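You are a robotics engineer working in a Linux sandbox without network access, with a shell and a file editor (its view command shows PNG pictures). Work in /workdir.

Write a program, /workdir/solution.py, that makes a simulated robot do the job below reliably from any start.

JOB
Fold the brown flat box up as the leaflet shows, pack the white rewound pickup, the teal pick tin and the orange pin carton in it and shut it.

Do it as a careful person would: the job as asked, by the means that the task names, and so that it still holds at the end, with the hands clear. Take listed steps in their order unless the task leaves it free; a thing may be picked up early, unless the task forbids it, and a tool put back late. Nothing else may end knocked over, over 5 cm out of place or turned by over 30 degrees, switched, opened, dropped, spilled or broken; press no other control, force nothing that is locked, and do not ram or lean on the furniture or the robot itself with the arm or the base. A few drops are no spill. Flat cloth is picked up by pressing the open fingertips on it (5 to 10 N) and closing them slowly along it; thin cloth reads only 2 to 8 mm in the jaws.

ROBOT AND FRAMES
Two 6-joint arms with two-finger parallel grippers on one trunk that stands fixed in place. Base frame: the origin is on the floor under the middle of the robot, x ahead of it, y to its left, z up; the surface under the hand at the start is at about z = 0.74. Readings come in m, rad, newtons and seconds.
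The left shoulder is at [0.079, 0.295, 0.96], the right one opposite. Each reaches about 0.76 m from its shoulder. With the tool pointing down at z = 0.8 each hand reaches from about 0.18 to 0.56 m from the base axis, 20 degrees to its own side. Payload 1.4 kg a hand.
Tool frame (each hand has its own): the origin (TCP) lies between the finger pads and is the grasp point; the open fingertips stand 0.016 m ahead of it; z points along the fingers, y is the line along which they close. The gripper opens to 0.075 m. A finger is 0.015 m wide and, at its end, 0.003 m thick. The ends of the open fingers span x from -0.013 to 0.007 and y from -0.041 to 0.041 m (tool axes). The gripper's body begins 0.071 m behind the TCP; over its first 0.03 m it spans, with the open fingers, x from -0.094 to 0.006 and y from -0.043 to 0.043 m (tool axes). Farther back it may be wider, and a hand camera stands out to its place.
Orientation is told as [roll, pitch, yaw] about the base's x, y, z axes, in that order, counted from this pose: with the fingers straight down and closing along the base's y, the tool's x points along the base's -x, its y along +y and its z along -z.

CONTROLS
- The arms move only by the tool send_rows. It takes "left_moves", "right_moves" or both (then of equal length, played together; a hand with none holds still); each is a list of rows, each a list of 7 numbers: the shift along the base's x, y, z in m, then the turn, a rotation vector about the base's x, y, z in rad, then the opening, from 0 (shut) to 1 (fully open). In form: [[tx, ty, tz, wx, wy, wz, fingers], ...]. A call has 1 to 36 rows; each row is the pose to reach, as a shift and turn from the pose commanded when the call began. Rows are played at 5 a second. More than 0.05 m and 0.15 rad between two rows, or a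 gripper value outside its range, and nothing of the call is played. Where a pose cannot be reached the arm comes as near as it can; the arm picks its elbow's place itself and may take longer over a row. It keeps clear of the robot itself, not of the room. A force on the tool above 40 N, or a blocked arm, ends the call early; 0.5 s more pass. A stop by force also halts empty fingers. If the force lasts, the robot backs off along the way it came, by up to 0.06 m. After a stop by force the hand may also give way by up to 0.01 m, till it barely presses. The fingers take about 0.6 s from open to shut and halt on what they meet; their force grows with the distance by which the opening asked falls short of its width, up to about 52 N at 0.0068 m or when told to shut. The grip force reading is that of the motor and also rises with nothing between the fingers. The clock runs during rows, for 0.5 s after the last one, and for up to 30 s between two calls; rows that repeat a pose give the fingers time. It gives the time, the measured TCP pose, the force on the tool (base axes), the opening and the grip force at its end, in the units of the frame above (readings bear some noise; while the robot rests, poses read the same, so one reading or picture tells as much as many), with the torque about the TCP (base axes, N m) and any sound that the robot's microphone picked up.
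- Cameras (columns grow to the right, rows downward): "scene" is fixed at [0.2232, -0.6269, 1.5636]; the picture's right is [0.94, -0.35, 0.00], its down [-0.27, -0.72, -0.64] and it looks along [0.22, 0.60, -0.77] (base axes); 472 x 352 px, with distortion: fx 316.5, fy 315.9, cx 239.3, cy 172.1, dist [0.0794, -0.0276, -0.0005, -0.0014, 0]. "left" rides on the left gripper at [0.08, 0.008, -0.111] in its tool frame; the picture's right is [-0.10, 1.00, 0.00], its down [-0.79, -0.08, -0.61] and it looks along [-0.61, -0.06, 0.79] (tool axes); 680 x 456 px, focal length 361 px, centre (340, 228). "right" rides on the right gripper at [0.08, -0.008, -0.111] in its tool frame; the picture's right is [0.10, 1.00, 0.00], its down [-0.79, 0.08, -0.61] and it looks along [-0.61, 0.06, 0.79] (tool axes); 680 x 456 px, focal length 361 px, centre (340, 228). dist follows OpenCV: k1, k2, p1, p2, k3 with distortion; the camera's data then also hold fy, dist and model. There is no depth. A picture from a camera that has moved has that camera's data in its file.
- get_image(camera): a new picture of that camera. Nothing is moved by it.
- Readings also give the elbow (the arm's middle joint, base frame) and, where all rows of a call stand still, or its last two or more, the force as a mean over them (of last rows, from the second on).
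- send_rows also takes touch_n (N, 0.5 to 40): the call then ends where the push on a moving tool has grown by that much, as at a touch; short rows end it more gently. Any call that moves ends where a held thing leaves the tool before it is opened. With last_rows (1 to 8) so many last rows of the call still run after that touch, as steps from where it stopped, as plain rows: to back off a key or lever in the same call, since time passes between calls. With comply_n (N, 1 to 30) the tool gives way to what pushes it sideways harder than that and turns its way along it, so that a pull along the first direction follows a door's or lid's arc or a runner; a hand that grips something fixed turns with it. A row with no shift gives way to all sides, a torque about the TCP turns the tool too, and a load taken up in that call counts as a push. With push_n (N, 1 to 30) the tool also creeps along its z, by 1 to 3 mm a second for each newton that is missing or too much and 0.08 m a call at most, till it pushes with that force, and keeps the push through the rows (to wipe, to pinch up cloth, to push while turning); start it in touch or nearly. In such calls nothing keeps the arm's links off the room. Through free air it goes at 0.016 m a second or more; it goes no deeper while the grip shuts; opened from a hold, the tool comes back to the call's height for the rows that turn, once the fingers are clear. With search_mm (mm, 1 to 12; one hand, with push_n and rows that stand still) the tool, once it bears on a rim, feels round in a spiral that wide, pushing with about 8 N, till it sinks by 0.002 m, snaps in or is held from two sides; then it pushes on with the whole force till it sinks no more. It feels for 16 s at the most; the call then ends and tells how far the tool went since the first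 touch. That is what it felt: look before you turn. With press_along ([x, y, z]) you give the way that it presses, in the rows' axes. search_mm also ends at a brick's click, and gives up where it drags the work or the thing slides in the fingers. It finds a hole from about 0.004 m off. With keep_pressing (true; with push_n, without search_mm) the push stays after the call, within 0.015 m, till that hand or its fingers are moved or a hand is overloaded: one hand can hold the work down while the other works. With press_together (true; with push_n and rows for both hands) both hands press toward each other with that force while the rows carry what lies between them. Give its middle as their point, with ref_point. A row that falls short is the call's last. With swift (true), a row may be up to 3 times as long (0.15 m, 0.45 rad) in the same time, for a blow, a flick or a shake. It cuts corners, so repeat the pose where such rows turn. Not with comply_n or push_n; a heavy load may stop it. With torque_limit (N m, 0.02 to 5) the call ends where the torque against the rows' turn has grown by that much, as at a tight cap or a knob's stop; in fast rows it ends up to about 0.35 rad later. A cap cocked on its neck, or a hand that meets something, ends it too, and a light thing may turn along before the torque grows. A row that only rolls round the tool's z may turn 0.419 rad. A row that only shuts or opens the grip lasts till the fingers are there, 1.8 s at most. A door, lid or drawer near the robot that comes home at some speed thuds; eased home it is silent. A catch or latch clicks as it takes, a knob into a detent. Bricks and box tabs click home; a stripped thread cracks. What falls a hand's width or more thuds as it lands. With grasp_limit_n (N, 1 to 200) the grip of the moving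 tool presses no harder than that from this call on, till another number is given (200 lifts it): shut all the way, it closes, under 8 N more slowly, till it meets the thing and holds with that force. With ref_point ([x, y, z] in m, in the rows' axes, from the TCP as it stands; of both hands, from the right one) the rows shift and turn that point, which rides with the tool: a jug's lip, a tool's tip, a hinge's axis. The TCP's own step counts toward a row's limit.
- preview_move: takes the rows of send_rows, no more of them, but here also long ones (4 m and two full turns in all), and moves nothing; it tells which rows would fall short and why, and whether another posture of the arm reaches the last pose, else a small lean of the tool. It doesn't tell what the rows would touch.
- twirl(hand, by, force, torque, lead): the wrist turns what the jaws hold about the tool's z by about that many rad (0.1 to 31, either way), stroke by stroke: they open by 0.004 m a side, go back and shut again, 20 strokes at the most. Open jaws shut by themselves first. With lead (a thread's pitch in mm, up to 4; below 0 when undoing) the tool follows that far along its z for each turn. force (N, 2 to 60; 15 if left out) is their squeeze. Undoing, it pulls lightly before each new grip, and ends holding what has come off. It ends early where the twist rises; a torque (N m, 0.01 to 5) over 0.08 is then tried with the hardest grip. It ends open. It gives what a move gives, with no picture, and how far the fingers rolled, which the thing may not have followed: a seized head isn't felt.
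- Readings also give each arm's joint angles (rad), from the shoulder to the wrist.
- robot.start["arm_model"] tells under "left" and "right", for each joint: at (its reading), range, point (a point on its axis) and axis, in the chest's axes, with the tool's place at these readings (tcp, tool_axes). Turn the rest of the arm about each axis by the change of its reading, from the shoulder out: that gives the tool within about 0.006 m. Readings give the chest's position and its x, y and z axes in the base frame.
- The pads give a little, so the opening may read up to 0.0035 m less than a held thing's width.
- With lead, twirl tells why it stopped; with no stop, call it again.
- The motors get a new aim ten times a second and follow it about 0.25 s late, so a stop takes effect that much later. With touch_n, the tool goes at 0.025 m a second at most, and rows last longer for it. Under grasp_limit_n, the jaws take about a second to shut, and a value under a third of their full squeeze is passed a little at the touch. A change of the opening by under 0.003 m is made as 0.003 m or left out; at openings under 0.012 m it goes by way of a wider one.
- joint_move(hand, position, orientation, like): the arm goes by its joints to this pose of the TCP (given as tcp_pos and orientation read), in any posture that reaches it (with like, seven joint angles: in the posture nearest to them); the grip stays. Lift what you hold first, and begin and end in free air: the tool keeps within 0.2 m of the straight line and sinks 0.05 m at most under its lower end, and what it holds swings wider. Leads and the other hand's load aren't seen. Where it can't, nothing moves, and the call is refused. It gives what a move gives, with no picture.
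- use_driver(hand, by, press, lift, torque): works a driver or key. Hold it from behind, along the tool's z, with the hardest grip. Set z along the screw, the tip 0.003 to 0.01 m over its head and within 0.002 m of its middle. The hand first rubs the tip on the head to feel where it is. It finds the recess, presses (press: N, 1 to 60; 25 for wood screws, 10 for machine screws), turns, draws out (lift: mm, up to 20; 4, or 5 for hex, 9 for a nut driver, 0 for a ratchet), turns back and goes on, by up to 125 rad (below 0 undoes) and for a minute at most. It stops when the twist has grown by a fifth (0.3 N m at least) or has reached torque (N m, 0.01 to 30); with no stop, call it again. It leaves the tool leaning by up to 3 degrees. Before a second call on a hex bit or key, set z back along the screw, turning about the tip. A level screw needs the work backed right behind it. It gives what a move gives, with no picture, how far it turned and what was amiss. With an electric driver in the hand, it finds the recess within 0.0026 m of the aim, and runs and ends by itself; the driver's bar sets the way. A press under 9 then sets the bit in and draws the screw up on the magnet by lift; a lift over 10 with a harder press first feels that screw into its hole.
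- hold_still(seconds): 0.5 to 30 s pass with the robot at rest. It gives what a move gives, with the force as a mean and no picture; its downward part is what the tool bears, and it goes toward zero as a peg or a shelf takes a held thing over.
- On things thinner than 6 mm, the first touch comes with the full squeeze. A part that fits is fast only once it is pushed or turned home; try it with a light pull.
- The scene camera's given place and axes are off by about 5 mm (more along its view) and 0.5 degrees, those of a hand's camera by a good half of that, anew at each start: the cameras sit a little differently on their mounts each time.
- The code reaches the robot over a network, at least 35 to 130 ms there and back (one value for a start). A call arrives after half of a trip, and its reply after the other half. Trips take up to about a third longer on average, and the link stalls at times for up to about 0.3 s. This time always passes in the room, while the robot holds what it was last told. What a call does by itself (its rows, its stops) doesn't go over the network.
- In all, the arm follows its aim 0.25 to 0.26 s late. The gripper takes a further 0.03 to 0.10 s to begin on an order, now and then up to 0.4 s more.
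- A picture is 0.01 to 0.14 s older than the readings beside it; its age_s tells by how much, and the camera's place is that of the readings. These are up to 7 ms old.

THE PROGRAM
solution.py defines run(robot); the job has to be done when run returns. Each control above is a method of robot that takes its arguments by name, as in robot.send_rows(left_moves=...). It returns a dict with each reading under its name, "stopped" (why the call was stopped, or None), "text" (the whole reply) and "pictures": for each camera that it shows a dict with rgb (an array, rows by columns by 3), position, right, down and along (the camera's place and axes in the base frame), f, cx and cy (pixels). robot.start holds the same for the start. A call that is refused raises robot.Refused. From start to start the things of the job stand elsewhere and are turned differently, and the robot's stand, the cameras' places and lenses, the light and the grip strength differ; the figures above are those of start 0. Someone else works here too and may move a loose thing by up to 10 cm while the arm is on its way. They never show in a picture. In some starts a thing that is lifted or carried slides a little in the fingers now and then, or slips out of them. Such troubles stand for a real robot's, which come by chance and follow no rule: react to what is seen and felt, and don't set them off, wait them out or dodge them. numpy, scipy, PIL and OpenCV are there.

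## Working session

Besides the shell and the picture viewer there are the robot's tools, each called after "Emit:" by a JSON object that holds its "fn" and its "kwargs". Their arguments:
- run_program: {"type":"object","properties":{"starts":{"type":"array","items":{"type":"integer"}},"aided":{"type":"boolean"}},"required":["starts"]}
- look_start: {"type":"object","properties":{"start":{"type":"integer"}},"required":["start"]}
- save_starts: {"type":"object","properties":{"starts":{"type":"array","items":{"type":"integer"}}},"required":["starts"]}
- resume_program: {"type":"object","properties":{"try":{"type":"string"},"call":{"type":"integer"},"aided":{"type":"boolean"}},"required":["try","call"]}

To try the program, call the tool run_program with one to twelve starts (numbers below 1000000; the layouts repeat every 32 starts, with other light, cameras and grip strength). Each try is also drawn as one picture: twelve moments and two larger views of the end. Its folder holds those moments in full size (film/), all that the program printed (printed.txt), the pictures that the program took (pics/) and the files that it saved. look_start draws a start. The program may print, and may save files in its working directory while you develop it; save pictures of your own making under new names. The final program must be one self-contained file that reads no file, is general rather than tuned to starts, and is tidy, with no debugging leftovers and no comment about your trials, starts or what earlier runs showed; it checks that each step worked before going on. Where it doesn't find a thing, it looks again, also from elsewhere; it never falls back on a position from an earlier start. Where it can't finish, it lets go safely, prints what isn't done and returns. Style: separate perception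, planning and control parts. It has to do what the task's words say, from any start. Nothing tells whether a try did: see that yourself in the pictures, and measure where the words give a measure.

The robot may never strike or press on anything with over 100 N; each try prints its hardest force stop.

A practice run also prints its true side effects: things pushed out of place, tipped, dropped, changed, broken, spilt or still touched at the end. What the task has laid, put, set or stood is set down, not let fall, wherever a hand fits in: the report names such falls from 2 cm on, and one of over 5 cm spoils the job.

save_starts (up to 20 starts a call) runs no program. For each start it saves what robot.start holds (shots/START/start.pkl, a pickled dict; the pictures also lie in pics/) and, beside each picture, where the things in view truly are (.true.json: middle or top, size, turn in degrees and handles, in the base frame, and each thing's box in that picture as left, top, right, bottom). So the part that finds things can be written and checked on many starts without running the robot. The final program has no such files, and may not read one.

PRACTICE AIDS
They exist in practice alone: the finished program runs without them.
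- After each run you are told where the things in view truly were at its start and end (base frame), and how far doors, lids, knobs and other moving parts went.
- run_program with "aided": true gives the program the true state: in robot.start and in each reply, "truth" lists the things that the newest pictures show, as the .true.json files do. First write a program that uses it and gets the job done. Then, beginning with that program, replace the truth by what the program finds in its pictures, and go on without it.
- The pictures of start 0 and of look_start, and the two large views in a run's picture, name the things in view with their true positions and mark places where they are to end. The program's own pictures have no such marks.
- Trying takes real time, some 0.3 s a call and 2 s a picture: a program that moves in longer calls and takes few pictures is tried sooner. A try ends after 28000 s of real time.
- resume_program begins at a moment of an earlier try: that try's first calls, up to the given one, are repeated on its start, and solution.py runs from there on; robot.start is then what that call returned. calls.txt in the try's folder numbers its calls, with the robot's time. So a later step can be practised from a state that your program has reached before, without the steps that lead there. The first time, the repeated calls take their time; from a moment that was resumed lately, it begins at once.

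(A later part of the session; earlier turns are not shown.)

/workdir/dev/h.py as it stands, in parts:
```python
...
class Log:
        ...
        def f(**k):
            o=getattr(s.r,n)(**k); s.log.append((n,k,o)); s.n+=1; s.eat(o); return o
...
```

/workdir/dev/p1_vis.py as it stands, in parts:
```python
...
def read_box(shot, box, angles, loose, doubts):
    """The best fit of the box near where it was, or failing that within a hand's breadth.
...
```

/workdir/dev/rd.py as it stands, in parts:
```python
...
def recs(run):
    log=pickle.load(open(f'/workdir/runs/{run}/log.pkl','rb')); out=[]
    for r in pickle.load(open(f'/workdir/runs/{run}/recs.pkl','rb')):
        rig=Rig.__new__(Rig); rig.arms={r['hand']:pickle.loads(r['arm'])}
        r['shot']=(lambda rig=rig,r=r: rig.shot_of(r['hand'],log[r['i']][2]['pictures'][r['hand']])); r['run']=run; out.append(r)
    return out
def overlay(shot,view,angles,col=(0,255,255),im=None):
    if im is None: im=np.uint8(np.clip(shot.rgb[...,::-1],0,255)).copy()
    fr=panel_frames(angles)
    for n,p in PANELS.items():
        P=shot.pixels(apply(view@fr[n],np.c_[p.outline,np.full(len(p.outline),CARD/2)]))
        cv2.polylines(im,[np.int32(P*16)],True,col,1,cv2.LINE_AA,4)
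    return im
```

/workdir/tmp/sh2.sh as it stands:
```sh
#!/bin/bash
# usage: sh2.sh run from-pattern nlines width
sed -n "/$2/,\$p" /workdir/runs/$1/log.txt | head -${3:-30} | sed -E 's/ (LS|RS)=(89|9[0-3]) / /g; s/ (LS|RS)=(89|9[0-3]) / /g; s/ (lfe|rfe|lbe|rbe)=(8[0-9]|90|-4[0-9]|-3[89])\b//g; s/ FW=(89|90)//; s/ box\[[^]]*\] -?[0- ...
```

```bash
cd /workdir && tmp/sh2.sh 089_start47 '^back' 26 210; echo ------; tmp/sh2.sh 089_start83 '^back' 12 200;  echo ...; tmp/sh2.sh 089_start83 '^shut' 70 200
```

```text
back left 0
  eases back [([0.0,0.0,0.0],np.float64(0.0)),([0.0,0.0,0.0],np.float64(0.0))]
[232] 678s wing held: rbe=75 top=88 IW=93 lw=98 |l [-91.4,164.1,16.6] P[1.0,-0.1,0.1] w2
[233] 683s up: FW=91 top=88 IW=92 lid=76 lw=89 box[368,79,756] -76 t8 |l [-99.5,14.8,97.5] P[4.3,-7.9,6.1] w3
[236] 692s let go: top=87 IW=94 lid=35 lw=94 box[388,72,750] -87 t5 |l [-79.1,51.9,147.9] P[-0.3,0.7,-1.3] w30
  [238] fit back l n210 s0.94 d[-3.1,2.4,7.6] -0.6 BW?=27/26 lid?=35/35 flap?=4/0 rbe=74/82 lw=106/94
  [242] fit back l n219 s0.91 d[0.4,1.4,3.3] -0.3 BW?=25/26 lid?=34/35 flap?=15/0 rbe=74/81 lw=117/94
back: not yet as it should be: back,lid,flap
  [245] fit back l n221 s0.89 d[-0.3,0.0,2.9] 0.0 BW?=25/26 lid?=34/35 flap?=15/0 rbe=74/81 lw=119/94
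back left 1
  eases shut [([0.0,0.0,0.0],np.float64(0.0)),([0.0,0.0,0.0],np.float64(0.0))]
[246] 761s held: top=86 IW=93 BW=26 lw=94 rw=102 |r [88.4,-50.8,42.5] P[2.2,-0.5,-11.8] w0
[247] 766s flat: rbe=76 top=86 IW=93 lw=94 rw=102 |l [-31.7,186.6,0.6] P[0.9,1.2,-6.9] w0
[251] 778s let go: rbe=76 BW=6 lid=10 lw=94 rw=102 |l [-55.9,127.6,121.5] P[0.4,0.1,-0.3] w0
  [253] fit back l n245 s0.94 d[0.4,-0.9,-0.5] -0.0 lw=110/94 flap=6/0
  eases back [([0.0,0.0,0.0],np.float64(0.0)),([0.0,0.0,0.0],np.float64(0.0))]
[258] 796s wing held: rbe=76 top=86 IW=94 BW=7 lid=10 lw=99 |l [-91.3,161.5,32.7] P[1.0,0.5,-1.4] w2
[259] 800s up: RS=88 FW=91 top=86 IW=94 lid=79 lw=88 box[369,82,755] -76 t7 |l [-100.2,16.1,100.5] P[4.2,-6.3,2.8] w2
[262] 810s let go: top=86 IW=94 lid=36 lw=95 box[390,74,749] -89 t5 |l [-78.5,53.0,146.5] P[-0.2,-1.1,1.1] w29
  [264] fit back l n206 s0.95 d[-1.6,1.4,7.0] -1.2 BW?=27/28 lid?=36/36 flap?=4/0 rbe=74/82 lw=107/95
  [268] fit back l n220 s0.91 d[-1.0,2.2,3.2] 0.4 BW?=26/28 lid?=34/35 flap?=14/0 rbe=74/82 lw=119/95
back: not yet as it should be: back,lid,flap
  [271] fit back l n227 s0.92 d[-0.7,0.8,2.9] 0.1 BW?=26/28 lid?=35/35 flap?=15/0 rbe=74/82 lw=120/95
back left 2
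  eases shut [([0.0,0.0,0.0],np.float64(0.0)),([0.0,0.0,0.0],np.float64(0.0))]
[272] 879s held: top=86 IW=93 BW=27 lw=95 rw=102 |r [88.1,-53.0,42.6] P[3.0,-0.3,-11.5] w0
------
back left 0
  eases back [([0.0,0.0,0.0],np.float64(0.0)),([0.0,0.0,0.0],np.float64(0.0))]
[175] 560s wing held: top=94 IW=86 lw=98 |l [-90.7,164.0,15.9] P[0.6,-0.6,0.9] w3
[176] 564s up: top=95 IW=86 lid=-2 lw=98 box[421,27,743] -83 t1 |l [-89.7,20.2,106.3] P[1.5,-5.5,-0.8] w3
[179] 573s let go: top=94 IW=86 BW=46 lw=99 |l [-78.4,52.3,145.7] P[-0.3,-0.9,1.0] w30
  [181] fit back l n213 s0.87 d[0.3,3.4,-2.1] -0.9 BW?=41/46 lid?=5/0 flap?=4/0 lw=119/99
[183] 605s pinched: top=94 IW=86 BW=38 lid=-1 lw=99 |l [-42.3,159.3,112.3] P[0.3,0.2,-0.1] w0
[184] 609s peak: top=94 IW=86 BW=33 lid=-1 lw=96 |l [-39.9,168.7,89.6] P[-1.3,-2.0,0.3] w0
[186] 616s flap: top=94 IW=86 BW=34 lid=-1 lw=96 |l [-81.0,134.1,149.7] P[-2.0,-3.3,2.7] w20
  [190] fit back l n232 s0.90 d[0.1,-1.5,-1.5] 0.3 BW?=29/34 lid?=5/-1 flap?=0/0 lw=116/96
back: not yet as it should be: back,flap
  [193] fit back l n225 s0.88 d[-1.5,0.9,-1.2] 0.1 BW?=30/34 lid?=4/-1 flap?=0/0 lw=116/96
...
shut left 0
  eases shut [([0.0,0.0,0.0],np.float64(0.0)),([0.0,0.0,0.0],np.float64(0.0))]
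[305] 1043s held: top=90 IW=89 BW=39 lw=82 rw=98 |r [87.8,-49.7,44.6] P[0.6,-0.9,-14.2] w0
[307] 1048s upright: top=90 IW=89 BW=91 lid=16 flap=73 lw=82 rw=98 |l [-11.0,-4.4,117.8] P[0.1,-1.3,-1.6] w75 |r [87.7,-48.0,44.9] P[0.3,0.9,-14.9] w0
[308] 1051s over: top=90 IW=89 BW=91 lid=43 flap=72 lw=82 rw=98 |l [-7.2,-18.7,85.0] P[-1.6,-4.7,0.4] w75 |r [87.1,-49.2,44.5] P[2.3,-1.3,-13.4] w0
[309] 1054s bent [-2.2 -7.9 -1. ] 1.5: top=90 IW=89 BW=91 lid=39 flap=123 lw=82 rw=98 |l [-9.8,2.7,84.1] P[-1.6,-0.9,0.6] w48
[310] 1054s bent [-2.9 -6.9 -0.6] 0.0: top=90 IW=89 BW=91 lid=38 flap=123 lw=82 rw=98 |l [-9.1,1.8,83.7] P[-1.0,-1.6,-0.4] w48
[311] 1055s bent [-2.9 -6.9 -0.7] 0.0: top=90 IW=89 BW=91 lid=38 flap=123 lw=82 rw=98 |l [-9.1,1.7,83.8] P[-1.0,-1.6,-0.5] w48
[312] 1056s blocked [ -4.4 -14.8  -8.5] 0.0: top=90 IW=89 BW=91 lid=43 flap=119 lw=82 rw=98 |l [-7.6,0.5,70.7] P[-1.5,-4.2,-1.5] w48
[314] 1062s bent [ -1.4 -19.7  -0.4] 1.5: top=90 IW=89 BW=90 lid=18 flap=120 lw=82 rw=98 |l [-10.6,15.4,86.4] P[-0.7,-3.9,0.8] w46
   resumed 0
[316] 1065s bent [ -2.3 -17.9  -0.7] 0.0: top=90 IW=89 BW=91 lid=16 flap=116 lw=82 rw=98 |l [-9.7,13.6,86.7] P[-0.3,-4.4,-0.7] w46
[317] 1066s bent [ -2.2 -17.9  -0.6] 0.0: top=90 IW=89 BW=91 lid=16 flap=116 lw=82 rw=98 |l [-9.8,13.6,86.6] P[-0.6,-4.6,-0.1] w46
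[318] 1067s blocked [ -2.8 -17.1  -8.4] 0.0: top=90 IW=89 BW=91 lid=35 flap=119 lw=82 rw=98 |l [-9.2,2.7,72.6] P[0.2,-3.0,-3.7] w46
[320] 1072s bent [ -2.  -21.2   2.8] 1.5: top=90 IW=89 BW=91 lid=11 flap=121 lw=82 rw=98 |l [-10.0,17.7,86.1] P[-0.6,-3.8,0.9] w47
[321] 1073s bent [ -2.3 -20.8   2.6] 0.0: top=90 IW=89 BW=91 lid=11 flap=121 lw=82 rw=98 |l [-9.7,17.4,86.3] P[-0.4,-4.9,0.0] w47
[322] 1074s bent [ -2.2 -20.7   2.8] 0.0: top=90 IW=89 BW=91 lid=11 flap=121 lw=82 rw=98 |l [-9.8,17.3,86.1] P[-0.5,-4.9,0.3] w47
[323] 1075s blocked [ -2.3 -17.7  -7. ] 0.0: top=90 IW=89 BW=91 lid=33 flap=122 lw=82 rw=98 |l [-9.7,3.2,73.3] P[0.9,-3.7,-3.9] w47
[325] 1081s bent [ -1.5 -22.3   5.4] 1.5: top=90 IW=89 BW=91 lid=9 flap=129 lw=82 rw=98 |l [-10.5,19.7,86.3] P[-1.0,-3.9,1.2] w47
[326] 1082s bent [ -2.1 -21.3   5.9] 0.0: top=90 IW=89 BW=91 lid=10 flap=130 lw=82 rw=98 |l [-9.9,18.7,85.9] P[-1.1,-5.0,1.3] w47
[327] 1082s bent [ -2.  -21.3   5.9] 0.0: top=90 IW=89 BW=91 lid=10 flap=130 lw=82 rw=98 |l [-10.0,18.7,85.9] P[-1.0,-5.0,1.2] w47
[328] 1084s bent [ -2.2 -12.8  -2.3] 0.0: top=90 IW=89 BW=91 lid=43 flap=139 lw=82 rw=98 |l [-9.8,-1.8,70.6] P[-0.9,-3.7,0.1] w47
[329] 1085s bent [ -2.5 -14.3  -5.8] 0.0: top=90 IW=89 BW=91 lid=43 flap=132 lw=82 rw=98 |l [-9.5,-1.6,67.1] P[-0.3,-3.6,-2.0] w47
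[330] 1086s blocked [ -2.6 -14.7  -9.3] 0.0: top=90 IW=89 BW=91 lid=43 flap=122 lw=82 rw=98 |l [-9.4,-1.7,63.6] P[0.4,-3.0,-4.3] w47
shut: the flap doesn't go into the box
[331] 1090s setback: top=90 IW=89 BW=91 lid=20 flap=126 lw=82 rw=98 |l [-13.0,4.8,88.5] P[-0.6,-4.1,3.2] w59 |r [85.1,-50.1,43.9] P[8.2,-1.4,-8.2] w0
  [341] fit shut l n225 s0.93 d[-27.2,-39.5,-2.4] 24.9 BW?=47/49 lid?=23/20/89 lw=111/82 flap=60/79
  [344] fit shut l n246 s0.97 d[1.5,0.2,-0.3] 0.2 BW?=47/49 lid?=21/20 lw=113/82
shut left 1
  eases shut [([0.0,0.0,0.0],np.float64(0.0)),([0.0,0.0,0.0],np.float64(0.0))]
[345] 1136s held: top=90 IW=89 BW=49 flap=79 lw=82 rw=98 |r [87.9,-50.3,43.1] P[0.4,-0.3,-13.4] w0
[347] 1140s upright: top=90 IW=89 lid=43 flap=79 lw=82 rw=98 |l [-9.6,-25.2,95.5] P[0.4,-1.7,-3.7] w72 |r [87.7,-49.7,43.6] P[0.2,1.7,-13.7] w0
[348] 1142s over: top=90 IW=89 BW=91 lid=44 flap=79 lw=82 rw=98 |l [-6.3,-18.0,87.0] P[-0.2,-5.2,-3.7] w73 |r [87.6,-50.1,43.4] P[1.0,-0.7,-13.0] w0
[349] 1145s bent [-2.1 -5.  -0.1] 1.5: top=90 IW=89 BW=91 lid=41 flap=127 lw=82 rw=98 |l [-9.9,0.2,85.5] P[-1.3,-0.5,0.4] w44
[350] 1146s bent [-2.3 -4.5 -0. ] 0.2: top=90 IW=89 BW=91 lid=40 flap=127 lw=82 rw=98 |l [-9.7,-0.3,85.4] P[-1.5,-1.8,0.8] w45
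[351] 1147s bent [-2.2 -4.5 -0. ] 0.0: top=90 IW=89 BW=91 lid=40 flap=127 lw=82 rw=98 |l [-9.8,-0.3,85.5] P[-1.5,-2.0,0.8] w45
[352] 1149s blocked [ -4.  -14.9  -9.3] 0.0: top=90 IW=89 BW=91 lid=44 flap=120 lw=82 rw=98 |l [-8.0,-0.4,72.0] P[0.2,-4.0,-5.9] w45
[354] 1154s bent [ -1.  -13.6  -0.2] 1.5: top=90 IW=89 BW=90 lid=24 flap=121 lw=82 rw=98 |l [-11.0,9.7,88.5] P[0.2,-2.6,-1.5] w48
   resumed 0
[356] 1156s bent [ -1.7 -14.9  -0. ] 0.0: top=90 IW=89 BW=91 lid=22 flap=127 lw=82 rw=98 |l [-10.3,10.9,88.3] P[-0.6,-4.7,-0.3] w44
[357] 1157s bent [ -1.5 -14.8   0. ] 0.0: top=90 IW=89 BW=91 lid=22 flap=127 lw=82 rw=98 |l [-10.5,10.9,88.3] P[-0.7,-4.6,-0.1] w44
[358] 1158s blocked [ -2.1 -12.9  -8. ] 0.0: top=90 IW=89 BW=91 lid=44 flap=128 lw=82 rw=98 |l [-9.9,-2.4,72.7] P[1.3,-2.5,-7.1] w44
[360] 1164s bent [ 0.6 -2.3 -0.1] 1.5: top=90 IW=89 BW=90 lid=35 flap=132 lw=82 rw=98 |l [-12.6,-0.7,91.2] P[0.3,0.6,-1.8] w45
[361] 1165s bent [ 0.5 -1.8  0. ] 0.9: top=90 IW=89 BW=90 lid=35 flap=132 lw=82 rw=98 |l [-12.5,-1.2,91.2] P[0.2,0.3,-1.7] w45
[362] 1166s bent [ 0.4 -1.9 -0.1] 0.5: top=90 IW=89 BW=91 lid=34 flap=132 lw=82 rw=98 |l [-12.4,-1.1,91.2] P[0.6,-0.1,-2.4] w45
[363] 1167s bent [ -2.7 -10.5  -5.8] 0.0: top=90 IW=89 BW=91 lid=44 flap=134 lw=82 rw=98 |l [-9.3,-5.0,72.5] P[1.7,-1.8,-6.9] w45
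[364] 1168s blocked [ -3.1 -12.6  -8.6] 0.0: top=90 IW=89 BW=91 lid=44 flap=130 lw=82 rw=98 |l [-8.9,-4.1,69.3] P[2.3,-1.5,-9.0] w45
[366] 1174s bent [ 3.7 -1.9 -1.2] 1.5: top=90 IW=89 BW=90 lid=25 flap=134 lw=82 rw=98 |l [-15.7,-0.2,95.3] P[1.8,0.3,-4.8] w46
[367] 1174s bent [ 3.6 -1.5 -1. ] 1.0: top=90 IW=89 BW=90 lid=24 flap=134 lw=82 rw=98 |l [-15.6,-0.6,95.1] P[2.0,-0.4,-4.7] w46
[368] 1175s bent [ 3.5 -1.5 -1.2] 0.6: top=90 IW=89 BW=90 lid=24 flap=134 lw=82 rw=98 |l [-15.5,-0.6,95.3] P[1.9,-0.7,-4.6] w46
   resumed 3
[370] 1179s bent [ 0.1 -7.5 -3.7] 0.3: top=90 IW=89 BW=87 lid=47 flap=141 lw=82 rw=98 |l [-12.1,-8.1,72.4] P[2.3,-1.5,-7.0] w45
[371] 1180s bent [ -1.6 -12.   -4.3] 0.0: top=90 IW=89 BW=87 lid=47 flap=140 lw=82 rw=98 |l [-10.4,-4.8,66.0] P[0.7,-3.4,-3.8] w44
[372] 1181s blocked [ -2.3 -13.9  -7.8] 0.0: top=90 IW=89 BW=88 lid=46 flap=131 lw=82 rw=98 |l [-9.7,-3.6,62.4] P[-0.1,-4.5,-4.4] w44
shut: the flap doesn't go into the box
[373] 1185s setback: top=90 IW=89 BW=88 lid=14 flap=130 lw=82 rw=98 box[320,42,742] -53 t1 |l [-16.4,0.3,90.8] P[0.3,-2.9,3.7] w57 |r [90.4,-46.2,39.9] P[1.8,-2.0,-10.2] w0
  [383] fit shut l n223 s0.94 d[-21.1,-27.7,-1.7] 22.3 BW?=48/50 lid?=27/24/89 lw=98/82 flap=59/83
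carry left [366.   53.9] -40.0
  [386] fit side l n217 s0.93 d[1.2,2.2,1.6] 0.4 lw=116/82
[388] 1231s gripped: top=90 IW=89 BW=29 lid=22 lw=84 |l [-95.6,11.1,22.8] P[0.5,-1.2,-4.2] w2
[389] 1234s drawn: top=90 IW=89 BW=29 lid=21 lw=85 |l [-56.4,44.1,21.8] P[0.1,-0.5,0.2] w2
  [394] fit shut l n250 s0.97 d[-2.8,-7.9,0.1] -0.2 BW?=26/30 lid?=23/21 lw=113/86
carry left [353.   42.7] -84.0
  [397] fit side l n195 s0.94 d[0.4,0.9,1.3] 0.2 lw=105/86
[399] 1271s gripped: top=90 IW=89 BW=30 lid=21 lw=86 |l [-96.4,7.1,22.7] P[0.3,-0.4,-1.4] w2
[400] 1276s drawn: top=90 IW=89 BW=30 lid=21 lw=86 rw=98 box[358,35,743] -86 t1 |l [-63.0,63.4,23.5] P[-0.2,-0.1,-1.6] w2
  [405] fit back r n238 s0.99 d[-1.5,3.1,0.8] 0.7 BW?=28/31 lid?=23/21 flap?=72/83 lw=105/86 rw=112/98
back right 4
  eases back [([0.0,0.0,0.0],np.float64(3.1)),([0.0,0.0,0.0],np.float64(0.0))]
[410] 1308s wing held: top=90 IW=90 lid=35 flap=86 rw=98 |r [87.0,168.9,80.9] P[-0.8,-6.8,-0.9] w0
```

```bash
cd /workdir && tmp/sh2.sh 089_start83 'back: not yet' 44 170 | grep -v eases; grep -h "fit ears" runs/089_*/log.txt runs/084_*/log.txt | grep -oE "[lr]be\?=[0-9]+/[0-9]+" | sed 's/.*=//' | tr '\n' ' '; echo; grep -E "rbe" runs/089_start47/log.txt | grep -E "back:|ears" | cut -c1-220 | head
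```

```text
back: not yet as it should be: back,flap
  [193] fit back l n225 s0.88 d[-1.5,0.9,-1.2] 0.1 BW?=30/34 lid?=4/-1 flap?=0/0 lw=116/96
back left 1
[198] 676s wing held: top=93 IW=87 BW=33 lw=98 |l [-90.1,141.7,69.4] P[0.4,-0.7,0.1] w3
[199] 679s up: top=94 IW=87 lid=4 lw=97 rw=102 box[422,27,742] -84 t1 |l [-90.0,23.6,109.8] P[0.7,-10.1,0.4] w3
[202] 687s let go: top=94 IW=87 BW=47 lw=98 |l [-78.7,50.3,146.0] P[-0.2,0.2,-0.4] w30
  [204] fit back l n209 s0.89 d[1.8,1.1,-2.3] -0.8 BW?=43/47 lid?=5/0 flap?=3/0 lw=119/98
[206] 715s pinched: top=94 IW=87 BW=39 lid=-2 lw=98 |l [-41.4,157.7,114.6] P[-0.3,-0.3,0.7] w0
[207] 719s peak: top=94 IW=87 BW=35 lid=-2 lw=95 |l [-41.0,166.4,92.8] P[0.9,2.3,-0.6] w0
[209] 726s flap: top=94 IW=87 BW=35 lid=-2 lw=95 |l [-79.8,132.9,152.1] P[-1.1,-2.2,2.2] w20
  [213] fit back l n229 s0.88 d[-0.3,-1.0,-1.4] 0.2 BW?=30/36 lid?=4/-2 flap?=1/0 lw=117/95
back: not yet as it should be: flap
  [216] fit back l n222 s0.87 d[-0.2,0.1,-1.2] 0.1 BW?=31/36 lid?=4/-2 flap?=1/0 lw=116/95
back left 2
back: stopped in row 3 (left hand): the force on the tool passed its limit at 40 N (the readings are from after the stop); the commanded pose is now the measured one
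[221] 789s setback: top=92 IW=88 BW=26 lid=-2 lw=82 |l [-49.1,155.3,58.0] P[0.0,0.0,0.0] w0 |r [60.6,-51.7,16.9] P[0.0,0.0,0.0] w9 STOP stopped in row 3 (left hand): the 
carry left [380.   17.6] -90.0
  [231] fit side l n152 s0.87 d[-1.5,1.8,-0.2] 0.6 lw=105/82
[233] 816s gripped: top=91 IW=88 BW=27 lid=-2 lw=82 |l [-97.0,8.0,22.1] P[-0.1,-0.2,0.6] w2
[234] 819s drawn: top=91 IW=88 BW=28 lw=82 rw=102 |l [-79.2,-29.4,22.7] P[0.2,0.0,-0.6] w2
  [239] fit back r n260 s1.00 d[-3.2,0.3,-1.0] 0.6 BW?=24/28 lid?=2/-2 flap?=5/0 lw=105/82 rw=113/102
back right 3
[244] 856s wing held: top=92 IW=89 BW=27 lid=-1 rw=98 |r [91.5,151.0,60.2] P[-0.5,-0.4,0.1] w3
[245] 859s up: top=92 IW=89 lid=2 lw=82 rw=97 box[378,9,743] -94 t1 |r [91.4,24.2,108.6] P[-1.7,-11.9,2.6] w3
[248] 868s let go: top=92 IW=89 BW=46 rw=98 |r [78.4,50.6,146.0] P[0.3,0.4,-0.2] w30
  [250] fit back r n227 s0.98 d[-0.6,1.1,-1.3] 0.5 BW?=42/46 lid?=4/0 flap?=4/0 lw=105/82 rw=109/98
[252] 900s pinched: top=92 IW=89 BW=42 lid=4 flap=44 rw=98 |r [40.2,160.3,117.1] P[-1.5,0.8,-3.0] w2
[253] 904s peak: top=92 IW=89 BW=30 lid=2 flap=128 rw=98 |r [41.4,165.9,83.4] P[1.2,-0.9,1.7] w2
[255] 910s flap: top=92 IW=89 BW=39 lid=1 flap=73 rw=98 |r [82.5,135.3,153.5] P[-0.6,0.1,-0.6] w20
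  [259] fit back r n243 s0.99 d[-0.7,-1.9,-1.2] -0.2 BW?=36/39 lid?=4/1 flap?=72/73 lw=105/82 rw=115/98
carton right [-4.5 -4.7]
[266] 951s picked: BW=39 lid=1 flap=73 rw=98 |r [168.8,180.1,4.1] P[0.0,-0.6,0.8] w33
[267] 955s over: top=90 IW=89 BW=39 lid=1 lw=82 |r [-12.5,4.8,62.0] P[0.6,-0.1,0.8] w33
[269] 957s put: top=90 IW=89 BW=39 lid=1 lw=82 |r [-10.9,3.0,9.2] P[-0.5,0.9,-4.6] w33
  [272] fit side r n190 s0.95 d[-0.2,2.2,0.7] -0.4 
[275] 972s packed: top=90 IW=89 BW=39 lid=1 flap=73 lw=82 |r [341.2,-94.8,200.9] P[0.2,-0.3,-2.5] w0
  in box carton [-9.1  4.5]
tin right [-3.4 -0.5]
[282] 990s picked: rw=98 |r [221.5,78.0,3.9] P[-0.2,-0.1,0.8] w47
[283] 994s over: top=90 IW=89 BW=39 lid=1 rw=98 |r [46.4,3.7,62.9] P[-0.2,-0.4,1.6] w47
[285] 996s put: top=90 IW=89 BW=39 lid=1 rw=98 |r [44.5,3.7,7.6] P[0.4,-0.2,-2.0] w47
82/84 74/76 82/84 82/84 82/84 84/84 84/85 84/84 84/84 82/84 84/84 84/86 82/83 82/83 82/82 82/83 82/84 82/84 84/85 82/82 82/83 82/83 82/84 78/79 82/84 82/82 84/84 82/84 84/84 82/82 20/22 21/22 28/28 22/22 28/28 22/22 22/22 22/22 22/22 22/22 82/83 82/83 84/86 82/83 84/85 58/61 60/61 60/61 55/61 58/63 62/63 86/88 0/5 0/5 1/5 0/5 0/5 0/5 84/86 86/86 86/86 86/86 84/86 86/86 84/86 82/83 80/82 84/85 84/86 
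[94] 286s back: LS=91 RS=90 lfe=85 rfe=-41 lbe=146 rbe=-41 box[388, 69, 741] -87 t0 |l tip[-71.2, 25.5, 13.9] P[-0.2, -0.5, 0.0] w0
[114] 361s back: LS=91 RS=87 lfe=85 rfe=87 lbe=84 rbe=152 box[388, 69, 741] -87 t0 |r tip[69.5, 26.0, 11.5] P[0.6, -0.6, 2.5] w0
  [121] fit ears r n228 s0.92 d[0.2, -0.4, 1.0] 0.0 RS?=93/92 rfe?=88/87 rbe?=74/76
[129] 402s setback: LS=90 RS=92 lfe=85 rfe=87 lbe=84 rbe=76 top=1 IW=1 box[388, 68, 741] -87 t0 |l tip[-30.7, 1.5, 1.1] P[2.9, 0.1, -16.6] w0 |r tip[29.0, -37.2, 78.6] P[0.7, 0.0, 1.7] w72
[175] 513s setback: LS=90 RS=91 rfe=90 lbe=83 rbe=75 IW=92 box[386, 69, 742] -87 t0 |l tip[-72.3, 164.6, 26.6] P[-0.1, -0.6, 0.7] w0 |r tip[48.0, 142.6, -7.1] P[-3.1, -0.2, -12.1] w0
[188] 545s setback: LS=90 RS=91 rfe=90 lbe=83 rbe=75 IW=92 lw=4 box[386, 69, 742] -87 t0 |l tip[-72.3, 164.7, 26.8] P[-0.1, -0.5, 0.6] w0 |r tip[49.1, 142.0, -6.9] P[-4.0, 0.3, -13.2] w0
```

```bash
cd /workdir && grep -h "fit back" runs/089_*/log.txt runs/084_*/log.txt | grep "BW?" | cut -c1-150 | sed 's/^ *\[[0-9]*\] fit back //' | grep -v "lid?=3[0-9]" | head -60
```

```text
r n219 s0.92 d[-0.4, 3.4, -1.2] 0.9 BW?=42/45 lid?=3/6 flap?=5/0 rw=115/99
r n239 s0.99 d[-1.0, -1.2, -1.8] -0.1 BW?=36/40 lid?=5/1 flap?=71/72 rw=117/99
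l n216 s0.96 d[-0.5, 3.0, -1.4] -0.9 BW?=43/45 lid?=3/5 flap?=4/0 lw=110/98
l n248 s0.97 d[0.9, 0.3, -1.6] -0.0 BW?=38/41 lid?=4/0 flap?=77/71 lw=114/98
r n213 s0.87 d[0.0, 1.1, -0.0] 0.8 BW?=41/44 lid?=3/0 flap?=4/0 rw=118/99
r n242 s0.94 d[-0.5, -0.2, 0.0] 0.2 BW?=30/34 lid?=1/-1 flap?=11/0 rw=120/95
r n244 s0.94 d[-0.2, -0.6, -0.0] 0.0 BW?=29/34 lid?=3/-1 flap?=3/0 rw=115/95
r n213 s0.88 d[-0.8, 4.1, 0.3] 0.9 BW?=44/47 lid?=3/0 flap?=7/0 rw=119/98
r n227 s0.94 d[-1.5, 1.5, -0.7] 0.7 BW?=34/38 lid?=10/7 flap?=67/68 rw=120/98
l n218 s0.95 d[-0.0, 3.5, -1.4] -1.0 BW?=43/46 lid?=3/0 flap?=5/0 lw=107/99
l n255 s0.97 d[1.1, -1.1, -1.9] -0.2 BW?=37/40 lid?=3/1 flap?=77/72 lw=117/98
l n201 s0.86 d[-0.3, 3.2, -0.7] -1.2 BW?=42/46 lid?=3/0 flap?=4/0 lw=117/98
l n237 s0.96 d[1.4, -2.1, -1.5] 0.1 BW?=37/40 lid?=4/1 flap?=70/71 lw=119/98
l n198 s0.89 d[0.0, 1.3, -0.6] -0.6 BW?=43/46 lid?=3/0 flap?=4/0 lw=108/98
l n237 s0.98 d[0.5, -2.5, -1.9] 0.4 BW?=39/42 lid?=4/1 flap?=70/71 lw=116/98
r n206 s0.89 d[-0.4, 1.3, -1.1] 0.8 BW?=42/45 lid?=3/0 flap?=7/0 rw=117/98
r n225 s0.94 d[0.3, -0.0, -2.1] -0.3 BW?=36/40 lid?=5/1 flap?=70/71 rw=121/98
l n223 s0.97 d[-0.3, 3.9, 0.3] -0.6 BW?=43/46 lid?=2/0 flap?=5/0 lw=108/99
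l n248 s0.96 d[0.7, -2.1, -0.8] -0.2 BW?=37/41 lid?=4/1 flap?=73/70 lw=118/98
l n213 s0.87 d[0.3, 3.4, -2.1] -0.9 BW?=41/46 lid?=5/0 flap?=4/0 lw=119/99
l n232 s0.90 d[0.1, -1.5, -1.5] 0.3 BW?=29/34 lid?=5/-1 flap?=0/0 lw=116/96
l n225 s0.88 d[-1.5, 0.9, -1.2] 0.1 BW?=30/34 lid?=4/-1 flap?=0/0 lw=116/96
l n209 s0.89 d[1.8, 1.1, -2.3] -0.8 BW?=43/47 lid?=5/0 flap?=3/0 lw=119/98
l n229 s0.88 d[-0.3, -1.0, -1.4] 0.2 BW?=30/36 lid?=4/-2 flap?=1/0 lw=117/95
l n222 s0.87 d[-0.2, 0.1, -1.2] 0.1 BW?=31/36 lid?=4/-2 flap?=1/0 lw=116/95
r n260 s1.00 d[-3.2, 0.3, -1.0] 0.6 BW?=24/28 lid?=2/-2 flap?=5/0 lw=105/82 rw=113/102
r n227 s0.98 d[-0.6, 1.1, -1.3] 0.5 BW?=42/46 lid?=4/0 flap?=4/0 lw=105/82 rw=109/98
r n243 s0.99 d[-0.7, -1.9, -1.2] -0.2 BW?=36/39 lid?=4/1 flap?=72/73 lw=105/82 rw=115/98
r n238 s0.99 d[-1.5, 3.1, 0.8] 0.7 BW?=28/31 lid?=23/21 flap?=72/83 lw=105/86 rw=112/98
r n203 s0.97 d[1.0, 0.1, 0.0] -0.9 BW?=15/19 lid?=27/23 flap?=80/83 lw=105/86 rw=108/98
r n231 s0.99 d[0.5, -0.1, 0.5] 0.0 BW?=15/20 lid?=27/23 flap?=79/83 lw=105/86 rw=108/98
r n238 s1.00 d[-0.2, -0.2, 0.6] 0.0 BW?=14/20 lid?=28/23 flap?=79/83 lw=105/86 rw=109/98
r n219 s0.98 d[0.8, -0.6, -0.8] -0.7 BW?=9/12 lid?=21/19 flap?=82/83 lw=105/86 rw=115/94
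r n245 s1.00 d[0.4, -0.5, -0.1] 0.1 BW?=9/12 lid?=21/19 flap?=82/83 lw=105/86 rw=115/94
l n268 s0.94 d[-0.9, -0.7, -0.2] -0.0 BW?=8/12 lid?=23/19 flap?=82/83 lw=122/86 rw=102/94
l n198 s0.97 d[0.5, 0.7, -1.0] -0.7 BW?=44/46 lid?=22/20 flap?=61/60 rw=102/94
l n217 s0.94 d[-0.3, 0.0, -1.5] -0.8 BW?=42/45 lw=112/98
l n230 s0.95 d[0.6, -1.2, -2.1] 0.4 BW?=34/38 lid?=5/1 flap?=66/67 lw=119/98
l n213 s0.91 d[-1.1, 2.7, 1.1] -0.9 BW?=41/44 rbe=78/85 lw=116/98
l n226 s0.94 d[0.9, -0.3, -0.9] -0.0 BW?=31/35 lid?=12/8 flap?=61/62 rbe=78/84 lw=121/98
l n249 s0.95 d[-7.3, -0.9, 1.6] -0.2 BW?=16/19 lid?=44/40 flap?=64/64 lw=113/98
l n212 s0.95 d[-1.0, 0.6, 0.1] -0.6 BW?=47/48 rbe=78/86 lw=109/94 flap=72/45
l n235 s0.95 d[-0.1, -0.4, -0.6] 0.1 BW?=17/20 lid?=25/22 flap?=57/59 lw=117/94
l n231 s0.93 d[0.0, 0.2, -0.7] -0.0 BW?=16/20 lid?=26/22 flap?=57/59 lw=123/94
l n202 s0.90 d[-0.6, 1.6, 2.6] -0.3 BW?=48/48 rbe=78/86 lw=107/94 flap=59/42
r n193 s1.02 d[0.9, -6.9, 0.7] 0.2 BW?=22/24 lw=103/94 rw=109/97 lid=23/40
r n204 s0.93 d[-1.4, -2.8, 1.3] 0.3 BW?=21/24 lid?=24/40 flap?=42/39 lw=103/94 rw=110/97
r n210 s0.90 d[-0.9, -0.3, 0.6] -0.1 BW?=20/24 lid?=25/22 flap?=39/39 lw=103/94 rw=111/97
r n150 s0.92 d[0.9, -4.1, 0.9] 0.3 BW?=24/26 lw=103/94 rw=109/98
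r n175 s0.91 d[-1.6, -1.8, 1.6] -0.5 BW?=23/26 lid?=24/22 flap?=43/39 lw=103/94 rw=110/98
r n192 s0.96 d[-1.0, -0.9, 0.5] 0.0 BW?=23/26 lid?=24/22 flap?=39/39 lw=103/94 rw=111/98
r n180 s0.94 d[-0.4, -5.2, 0.6] -0.1 BW?=26/26 lw=103/94 rw=109/97 lid=22/40
r n206 s1.04 d[-1.4, -2.1, 1.0] 0.3 BW?=24/26 lid?=24/22 flap?=41/38 lw=103/94 rw=111/97
l n214 s0.87 d[-5.1, -2.1, -0.8] -0.2 BW?=22/26 lid?=26/22 flap?=35/38 lw=117/94 rw=102/97
l n187 s0.90 d[-2.0, -0.6, 0.5] -0.0 BW?=45/48 rbe=78/86 lw=85/94 rw=102/97
l n229 s0.93 d[1.6, 0.7, -0.5] -0.9 BW?=18/20 lid?=27/24 flap?=51/52 lw=116/94 rw=102/97
r n205 s0.92 d[-2.0, 3.4, -1.1] 1.2 BW?=42/46 rw=108/99
r n255 s0.99 d[-0.3, -1.2, -1.8] -0.2 BW?=35/39 lid?=4/1 flap?=66/68 rw=117/99
r n214 s0.93 d[-0.5, -0.7, -1.5] 1.1 BW?=40/45 rw=109/99 lid=6/0
r n231 s0.95 d[0.0, 0.3, -2.6] 0.0 BW?=33/39 lid?=7/1 flap?=66/67 rw=119/99
```

```bash
cd /workdir && grep -h "fit ears" runs/089_*/log.txt runs/084_*/log.txt runs/081_*/log.txt | grep -E "fe\?=(8|9)" | grep -oE "[LR]S\?=[0-9]+/[0-9]+ [lr]fe\?=[0-9]+/[0-9]+ [lr]be\?=[0-9]+/[0-9]+" | sed -E 's/[A-Za-z]+\?=[0-9]+\///g' | sort | uniq -c | tr '\n' ';'; echo; cat dev/rd.py dev/t_read.py; grep -n "def read_box" -A42 dev/p1_vis.py
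```

```text
      3 92 84 82;      4 92 84 83;      5 92 84 84;      1 92 84 85;      3 92 84 86;      1 92 84 88;      2 92 85 82;      6 92 85 83;     14 92 85 84;      1 92 85 86;      1 92 86 81;      1 92 86 82;      3 92 86 83;      6 92 86 84;      3 92 86 85;      1 92 87 76;      1 92 87 79;      1 92 87 84;      1 92 88 76;      1 92 88 84;      1 94 94 22;      2 94 94 5;      2 95 94 28;
"""offline replay of inspections"""
from h import *
from p4_run import *
def recs(run):
    log=pickle.load(open(f'/workdir/runs/{run}/log.pkl','rb')); out=[]
    for r in pickle.load(open(f'/workdir/runs/{run}/recs.pkl','rb')):
        rig=Rig.__new__(Rig); rig.arms={r['hand']:pickle.loads(r['arm'])}
        r['shot']=(lambda rig=rig,r=r: rig.shot_of(r['hand'],log[r['i']][2]['pictures'][r['hand']])); r['run']=run; out.append(r)
    return out
def overlay(shot,view,angles,col=(0,255,255),im=None):
    if im is None: im=np.uint8(np.clip(shot.rgb[...,::-1],0,255)).copy()
    fr=panel_frames(angles)
    for n,p in PANELS.items():
        P=shot.pixels(apply(view@fr[n],np.c_[p.outline,np.full(len(p.outline),CARD/2)]))
        cv2.polylines(im,[np.int32(P*16)],True,col,1,cv2.LINE_AA,4)
    return im
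from rd import *
import p1_vis
for run in sys.argv[1:]:
    line=[]
    for r in recs(run):
        if not r['doubts']: continue
        s=r['shot'](); f=read_box(s,r['box'],r['angles'],r['loose'],r['doubts'])
        line+=[f"{r['i']}:{SHORT[NAMES[k]]}={f.angles[k]/DEG:.0f}/{r['truth'].get(k)}" for k in r['doubts'] if abs(f.angles[k]/DEG-r['truth'].get(k,0))>3.5]+['.']
    print(run,' '.join(line))
304:def read_box(shot, box, angles, loose, doubts):
305-    """The best fit of the box near where it was, or failing that within a hand's breadth.
306-
307-    Loose folds may have moved a little; doubts maps those that may be anywhere to their ranges. All in degrees.
308-    """
309-    angles = {name: angle * DEG for name, angle in angles.items()}
310-    loose = {name: 6 * DEG for name in (*loose, *doubts)}
311-    spread = np.array([0.015, 0.015, 0.04, 0.006, 0.006, 0.002])
312-    fit = BoxFit(shot, box, angles, spread, loose)
313-    if fit.share < 0.8:
314-        found = search_box([shot], box, angles, 0.13, np.arange(-45, 46, 3))
315-        fit = max(fit, BoxFit(shot, found, angles, spread, loose), key=BoxFit.merit)
316-    if not doubts:
317-        return fit
318-    angles = dict(fit.angles)
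319-    for name, (low, high) in doubts.items():
320-        angles[name] = scan_fold(shot, fit.view, angles, name, np.arange(low, high + 1, 2) * DEG)
321-    return BoxFit(shot, on_table(*fit.box[:2, 3], yaw_of(fit.box)), angles, spread, loose, spans=(9, 6, 4, 3))
322-
323-
324-class MountFit:
325-    """How a hand's camera truly sits on its mount, fitted to the outline of the hand's own fingertips."""
326-
327-    SPREAD = np.array([0.005, 0.005, 0.005, 0.002, 0.002, 0.004])
328-    OUTLINE = np.array([(7, 10.7, -24), (7, 6.86, -15), (7, 5.41, -8), (7, 4.03, 0), (7, 2.08, 11), (7, 1.6, 12.15),
329-                        (7, 0.6, 12.15), (-8.65, 0, 11), (-18.3, 0, 0), (-27.2, 0, -14)]) * MM
330-    SAMPLES = (9, 7, 8, 11, 0, 4, 0, 11, 14)
331-
332-    def __init__(self, shots, on_tool, width):
333-        light = np.mean([shot.light for shot in shots], 0)
334-        ends = np.array([(a + (b - a) * (k + 0.45) / count, a + (b - a) * (k + 0.55) / count) + width / 2 * Y
335-                         for a, b, count in zip(self.OUTLINE, self.OUTLINE[1:], self.SAMPLES) for k in range(count)])
336-        ends = np.r_[ends, ends[:, ::-1] * [1, -1, 1]]
337-
338-        def pixels(x):
339-            return shots[0].pixels(apply(inverse(nudged(on_tool, x * self.SPREAD)), ends))
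340-
341-        x = np.zeros(6)
342-        for span in (14, 10, 6, 3, 2):
343-            here, along = pixels(x).mean(1), unit(np.diff(pixels(x), axis=1)[:, 0])
344-            normal = np.c_[-along[:, 1], along[:, 0]]
345-            steps = np.arange(-span - 3, span + 3.01, 0.5)
346-            lines = sample(light, here[:, None] + normal[:, None] * steps[:, None])
```

```bash
cd /workdir/dev && cat > ../tmp/w1.py <<'E'
import sys; sys.path.insert(0,'/workdir/dev')
from rd import *
R=recs('089_start83'); ims=[]
for idx in (181,259):
    r=[r for r in R if r['i']==idx-0 or r['i']==idx][0] if any(r['i']==idx for r in R) else None
    s=r['shot'](); f=read_box(s,r['box'],r['angles'],r['loose'],r['doubts'])
    im=overlay(s,f.view,f.angles); raw=np.uint8(np.clip(s.rgb[...,::-1],0,255))
    ims.append(np.hstack([raw,im]))
    print(r['angles'])
cv2.imwrite('/workdir/tmp/w1.png',np.vstack(ims))
E
OMP_NUM_THREADS=1 python3 ../tmp/w1.py; sed -n '/^class BoxFit/,/^def read_box/p' p1_vis.py; sed -n '/^def build_panels/,/^PANELS/p' p0_geo.py | head -60; grep -n "PANELS" p0_geo.py | head
```

```text
{'left side': 90, 'left front ear': 90, 'left back ear': np.float64(84.0), 'right side': 90, 'right front ear': 90, 'right back ear': np.float64(82.0), 'front': 89.5, 'top': 81, 'inner': 98, 'left wing': np.float64(104.80230533794324), 'right wing': np.float64(102.05312353005768), 'back': 46, 'lid': 0}
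{'left side': 90, 'left front ear': 90, 'left back ear': np.float64(84.0), 'right side': 90, 'right front ear': 90, 'right back ear': np.float64(82.0), 'front': 89.5, 'top': 81, 'inner': 98, 'left wing': np.float64(104.80230533794324), 'right wing': np.float64(102.05312353005768), 'back': np.float64(38.354967422909496), 'lid': np.float64(4.0956293984724566), 'flap': 71.82}
class BoxFit:
    """The box's pose and fold angles, fitted to its silhouette in one picture.

    spread holds the uncertainty of the turn and the shift in the box's axes; loose maps the folds that
    may have moved to their uncertainty.
    """

    def __init__(self, shot, box, angles, spread, loose=None, spans=(20, 14, 9, 6, 4, 3)):
        loose = loose or {}
        scale = np.r_[spread, list(loose.values())]
        view = inverse(shot.camera) @ box

        def state(x):
            change = x * scale
            bent = {name: angles.get(name, 0.0) + step for name, step in zip(loose, change[6:])}
            return nudged(view, change), {**angles, **bent}

        x = np.zeros(len(scale))
        for span in spans:
            matches = Matches(shot, *state(x), span)
            solution = least_squares(lambda x: np.r_[softened(matches.errors(*state(x)), span), x], x, max_nfev=15)
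            x = solution.x
        self.shot = shot
        self.view, self.angles = state(x)
        self.box = shot.camera @ self.view
        self.information = (solution.jac.T @ solution.jac / np.outer(scale, scale))[:6, :6]
        self.agreeing = matches.names[np.abs(matches.errors(self.view, self.angles)) < 1.2]
        self.expected = matches.expected
        self.count = len(self.agreeing)
        self.share = self.count / max(len(self.expected), 1)

    def merit(self):
        """Of two fits to one picture, the better one agrees along its border and covers more of the card."""
        return self.share * self.shot.card_evidence()[draw_box(self.shot, self.view, panel_frames(self.angles)) > 0].sum()


def fit_blank(shot, guess):
    """The flat blank as seen by a camera whose pose is known only roughly."""
    return BoxFit(shot, guess, {}, np.r_[[0.06] * 3, [0.02] * 3])


def branch(name):
    """A panel and all that hang on it."""
    return [name] + [far for near, panel in PANELS.items() if panel.parent == name for far in branch(near)]


def scan_fold(shot, view, angles, name, choices):
    """The angle of a fold at which the box best covers the card in a picture, with its cut edges on sharp lines."""
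    rest = draw_box(shot, view, {key: frame for key, frame in panel_frames(angles).items() if key not in branch(name)})
    border = cv2.morphologyEx(rest, cv2.MORPH_GRADIENT, np.ones((7, 7), np.uint8))
    evidence, edges = shot.card_evidence(), shot.cut_edges()
    edges = np.where(border > 0, np.minimum(edges, UNSEEN_EDGE), edges)
    chosen = np.isin(RIM_NAMES, branch(name)) & RIM_CUT
    area = cv2.contourArea(np.float32(PANELS[name].outline * shot.focal[0] / np.linalg.norm(view[:3, 3])))
    scores = []
    for angle in choices:
        frames = panel_frames({**angles, name: angle})
        pixels = shot.pixels(apply(view, fold_points(frames, RIM_NAMES[chosen], RIM_POINTS[chosen])))
        sharp = np.where(shot.inside(pixels), sample(edges, pixels), UNSEEN_EDGE)
        scores.append(sharp.mean() + 0.5 * evidence[draw_box(shot, view, frames) > 0].sum() / area)
    shot.scores = scores  # DEV
    return choices[np.argmax(scores)]


def read_box(shot, box, angles, loose, doubts):
128:PANELS = make_panels()
135:    for name, panel in PANELS.items():
199:    return bool(within(PANELS["floor"].outline, apply(inverse(box), [point]))[0])
205:    over = within(PANELS[name].outline, local)
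```

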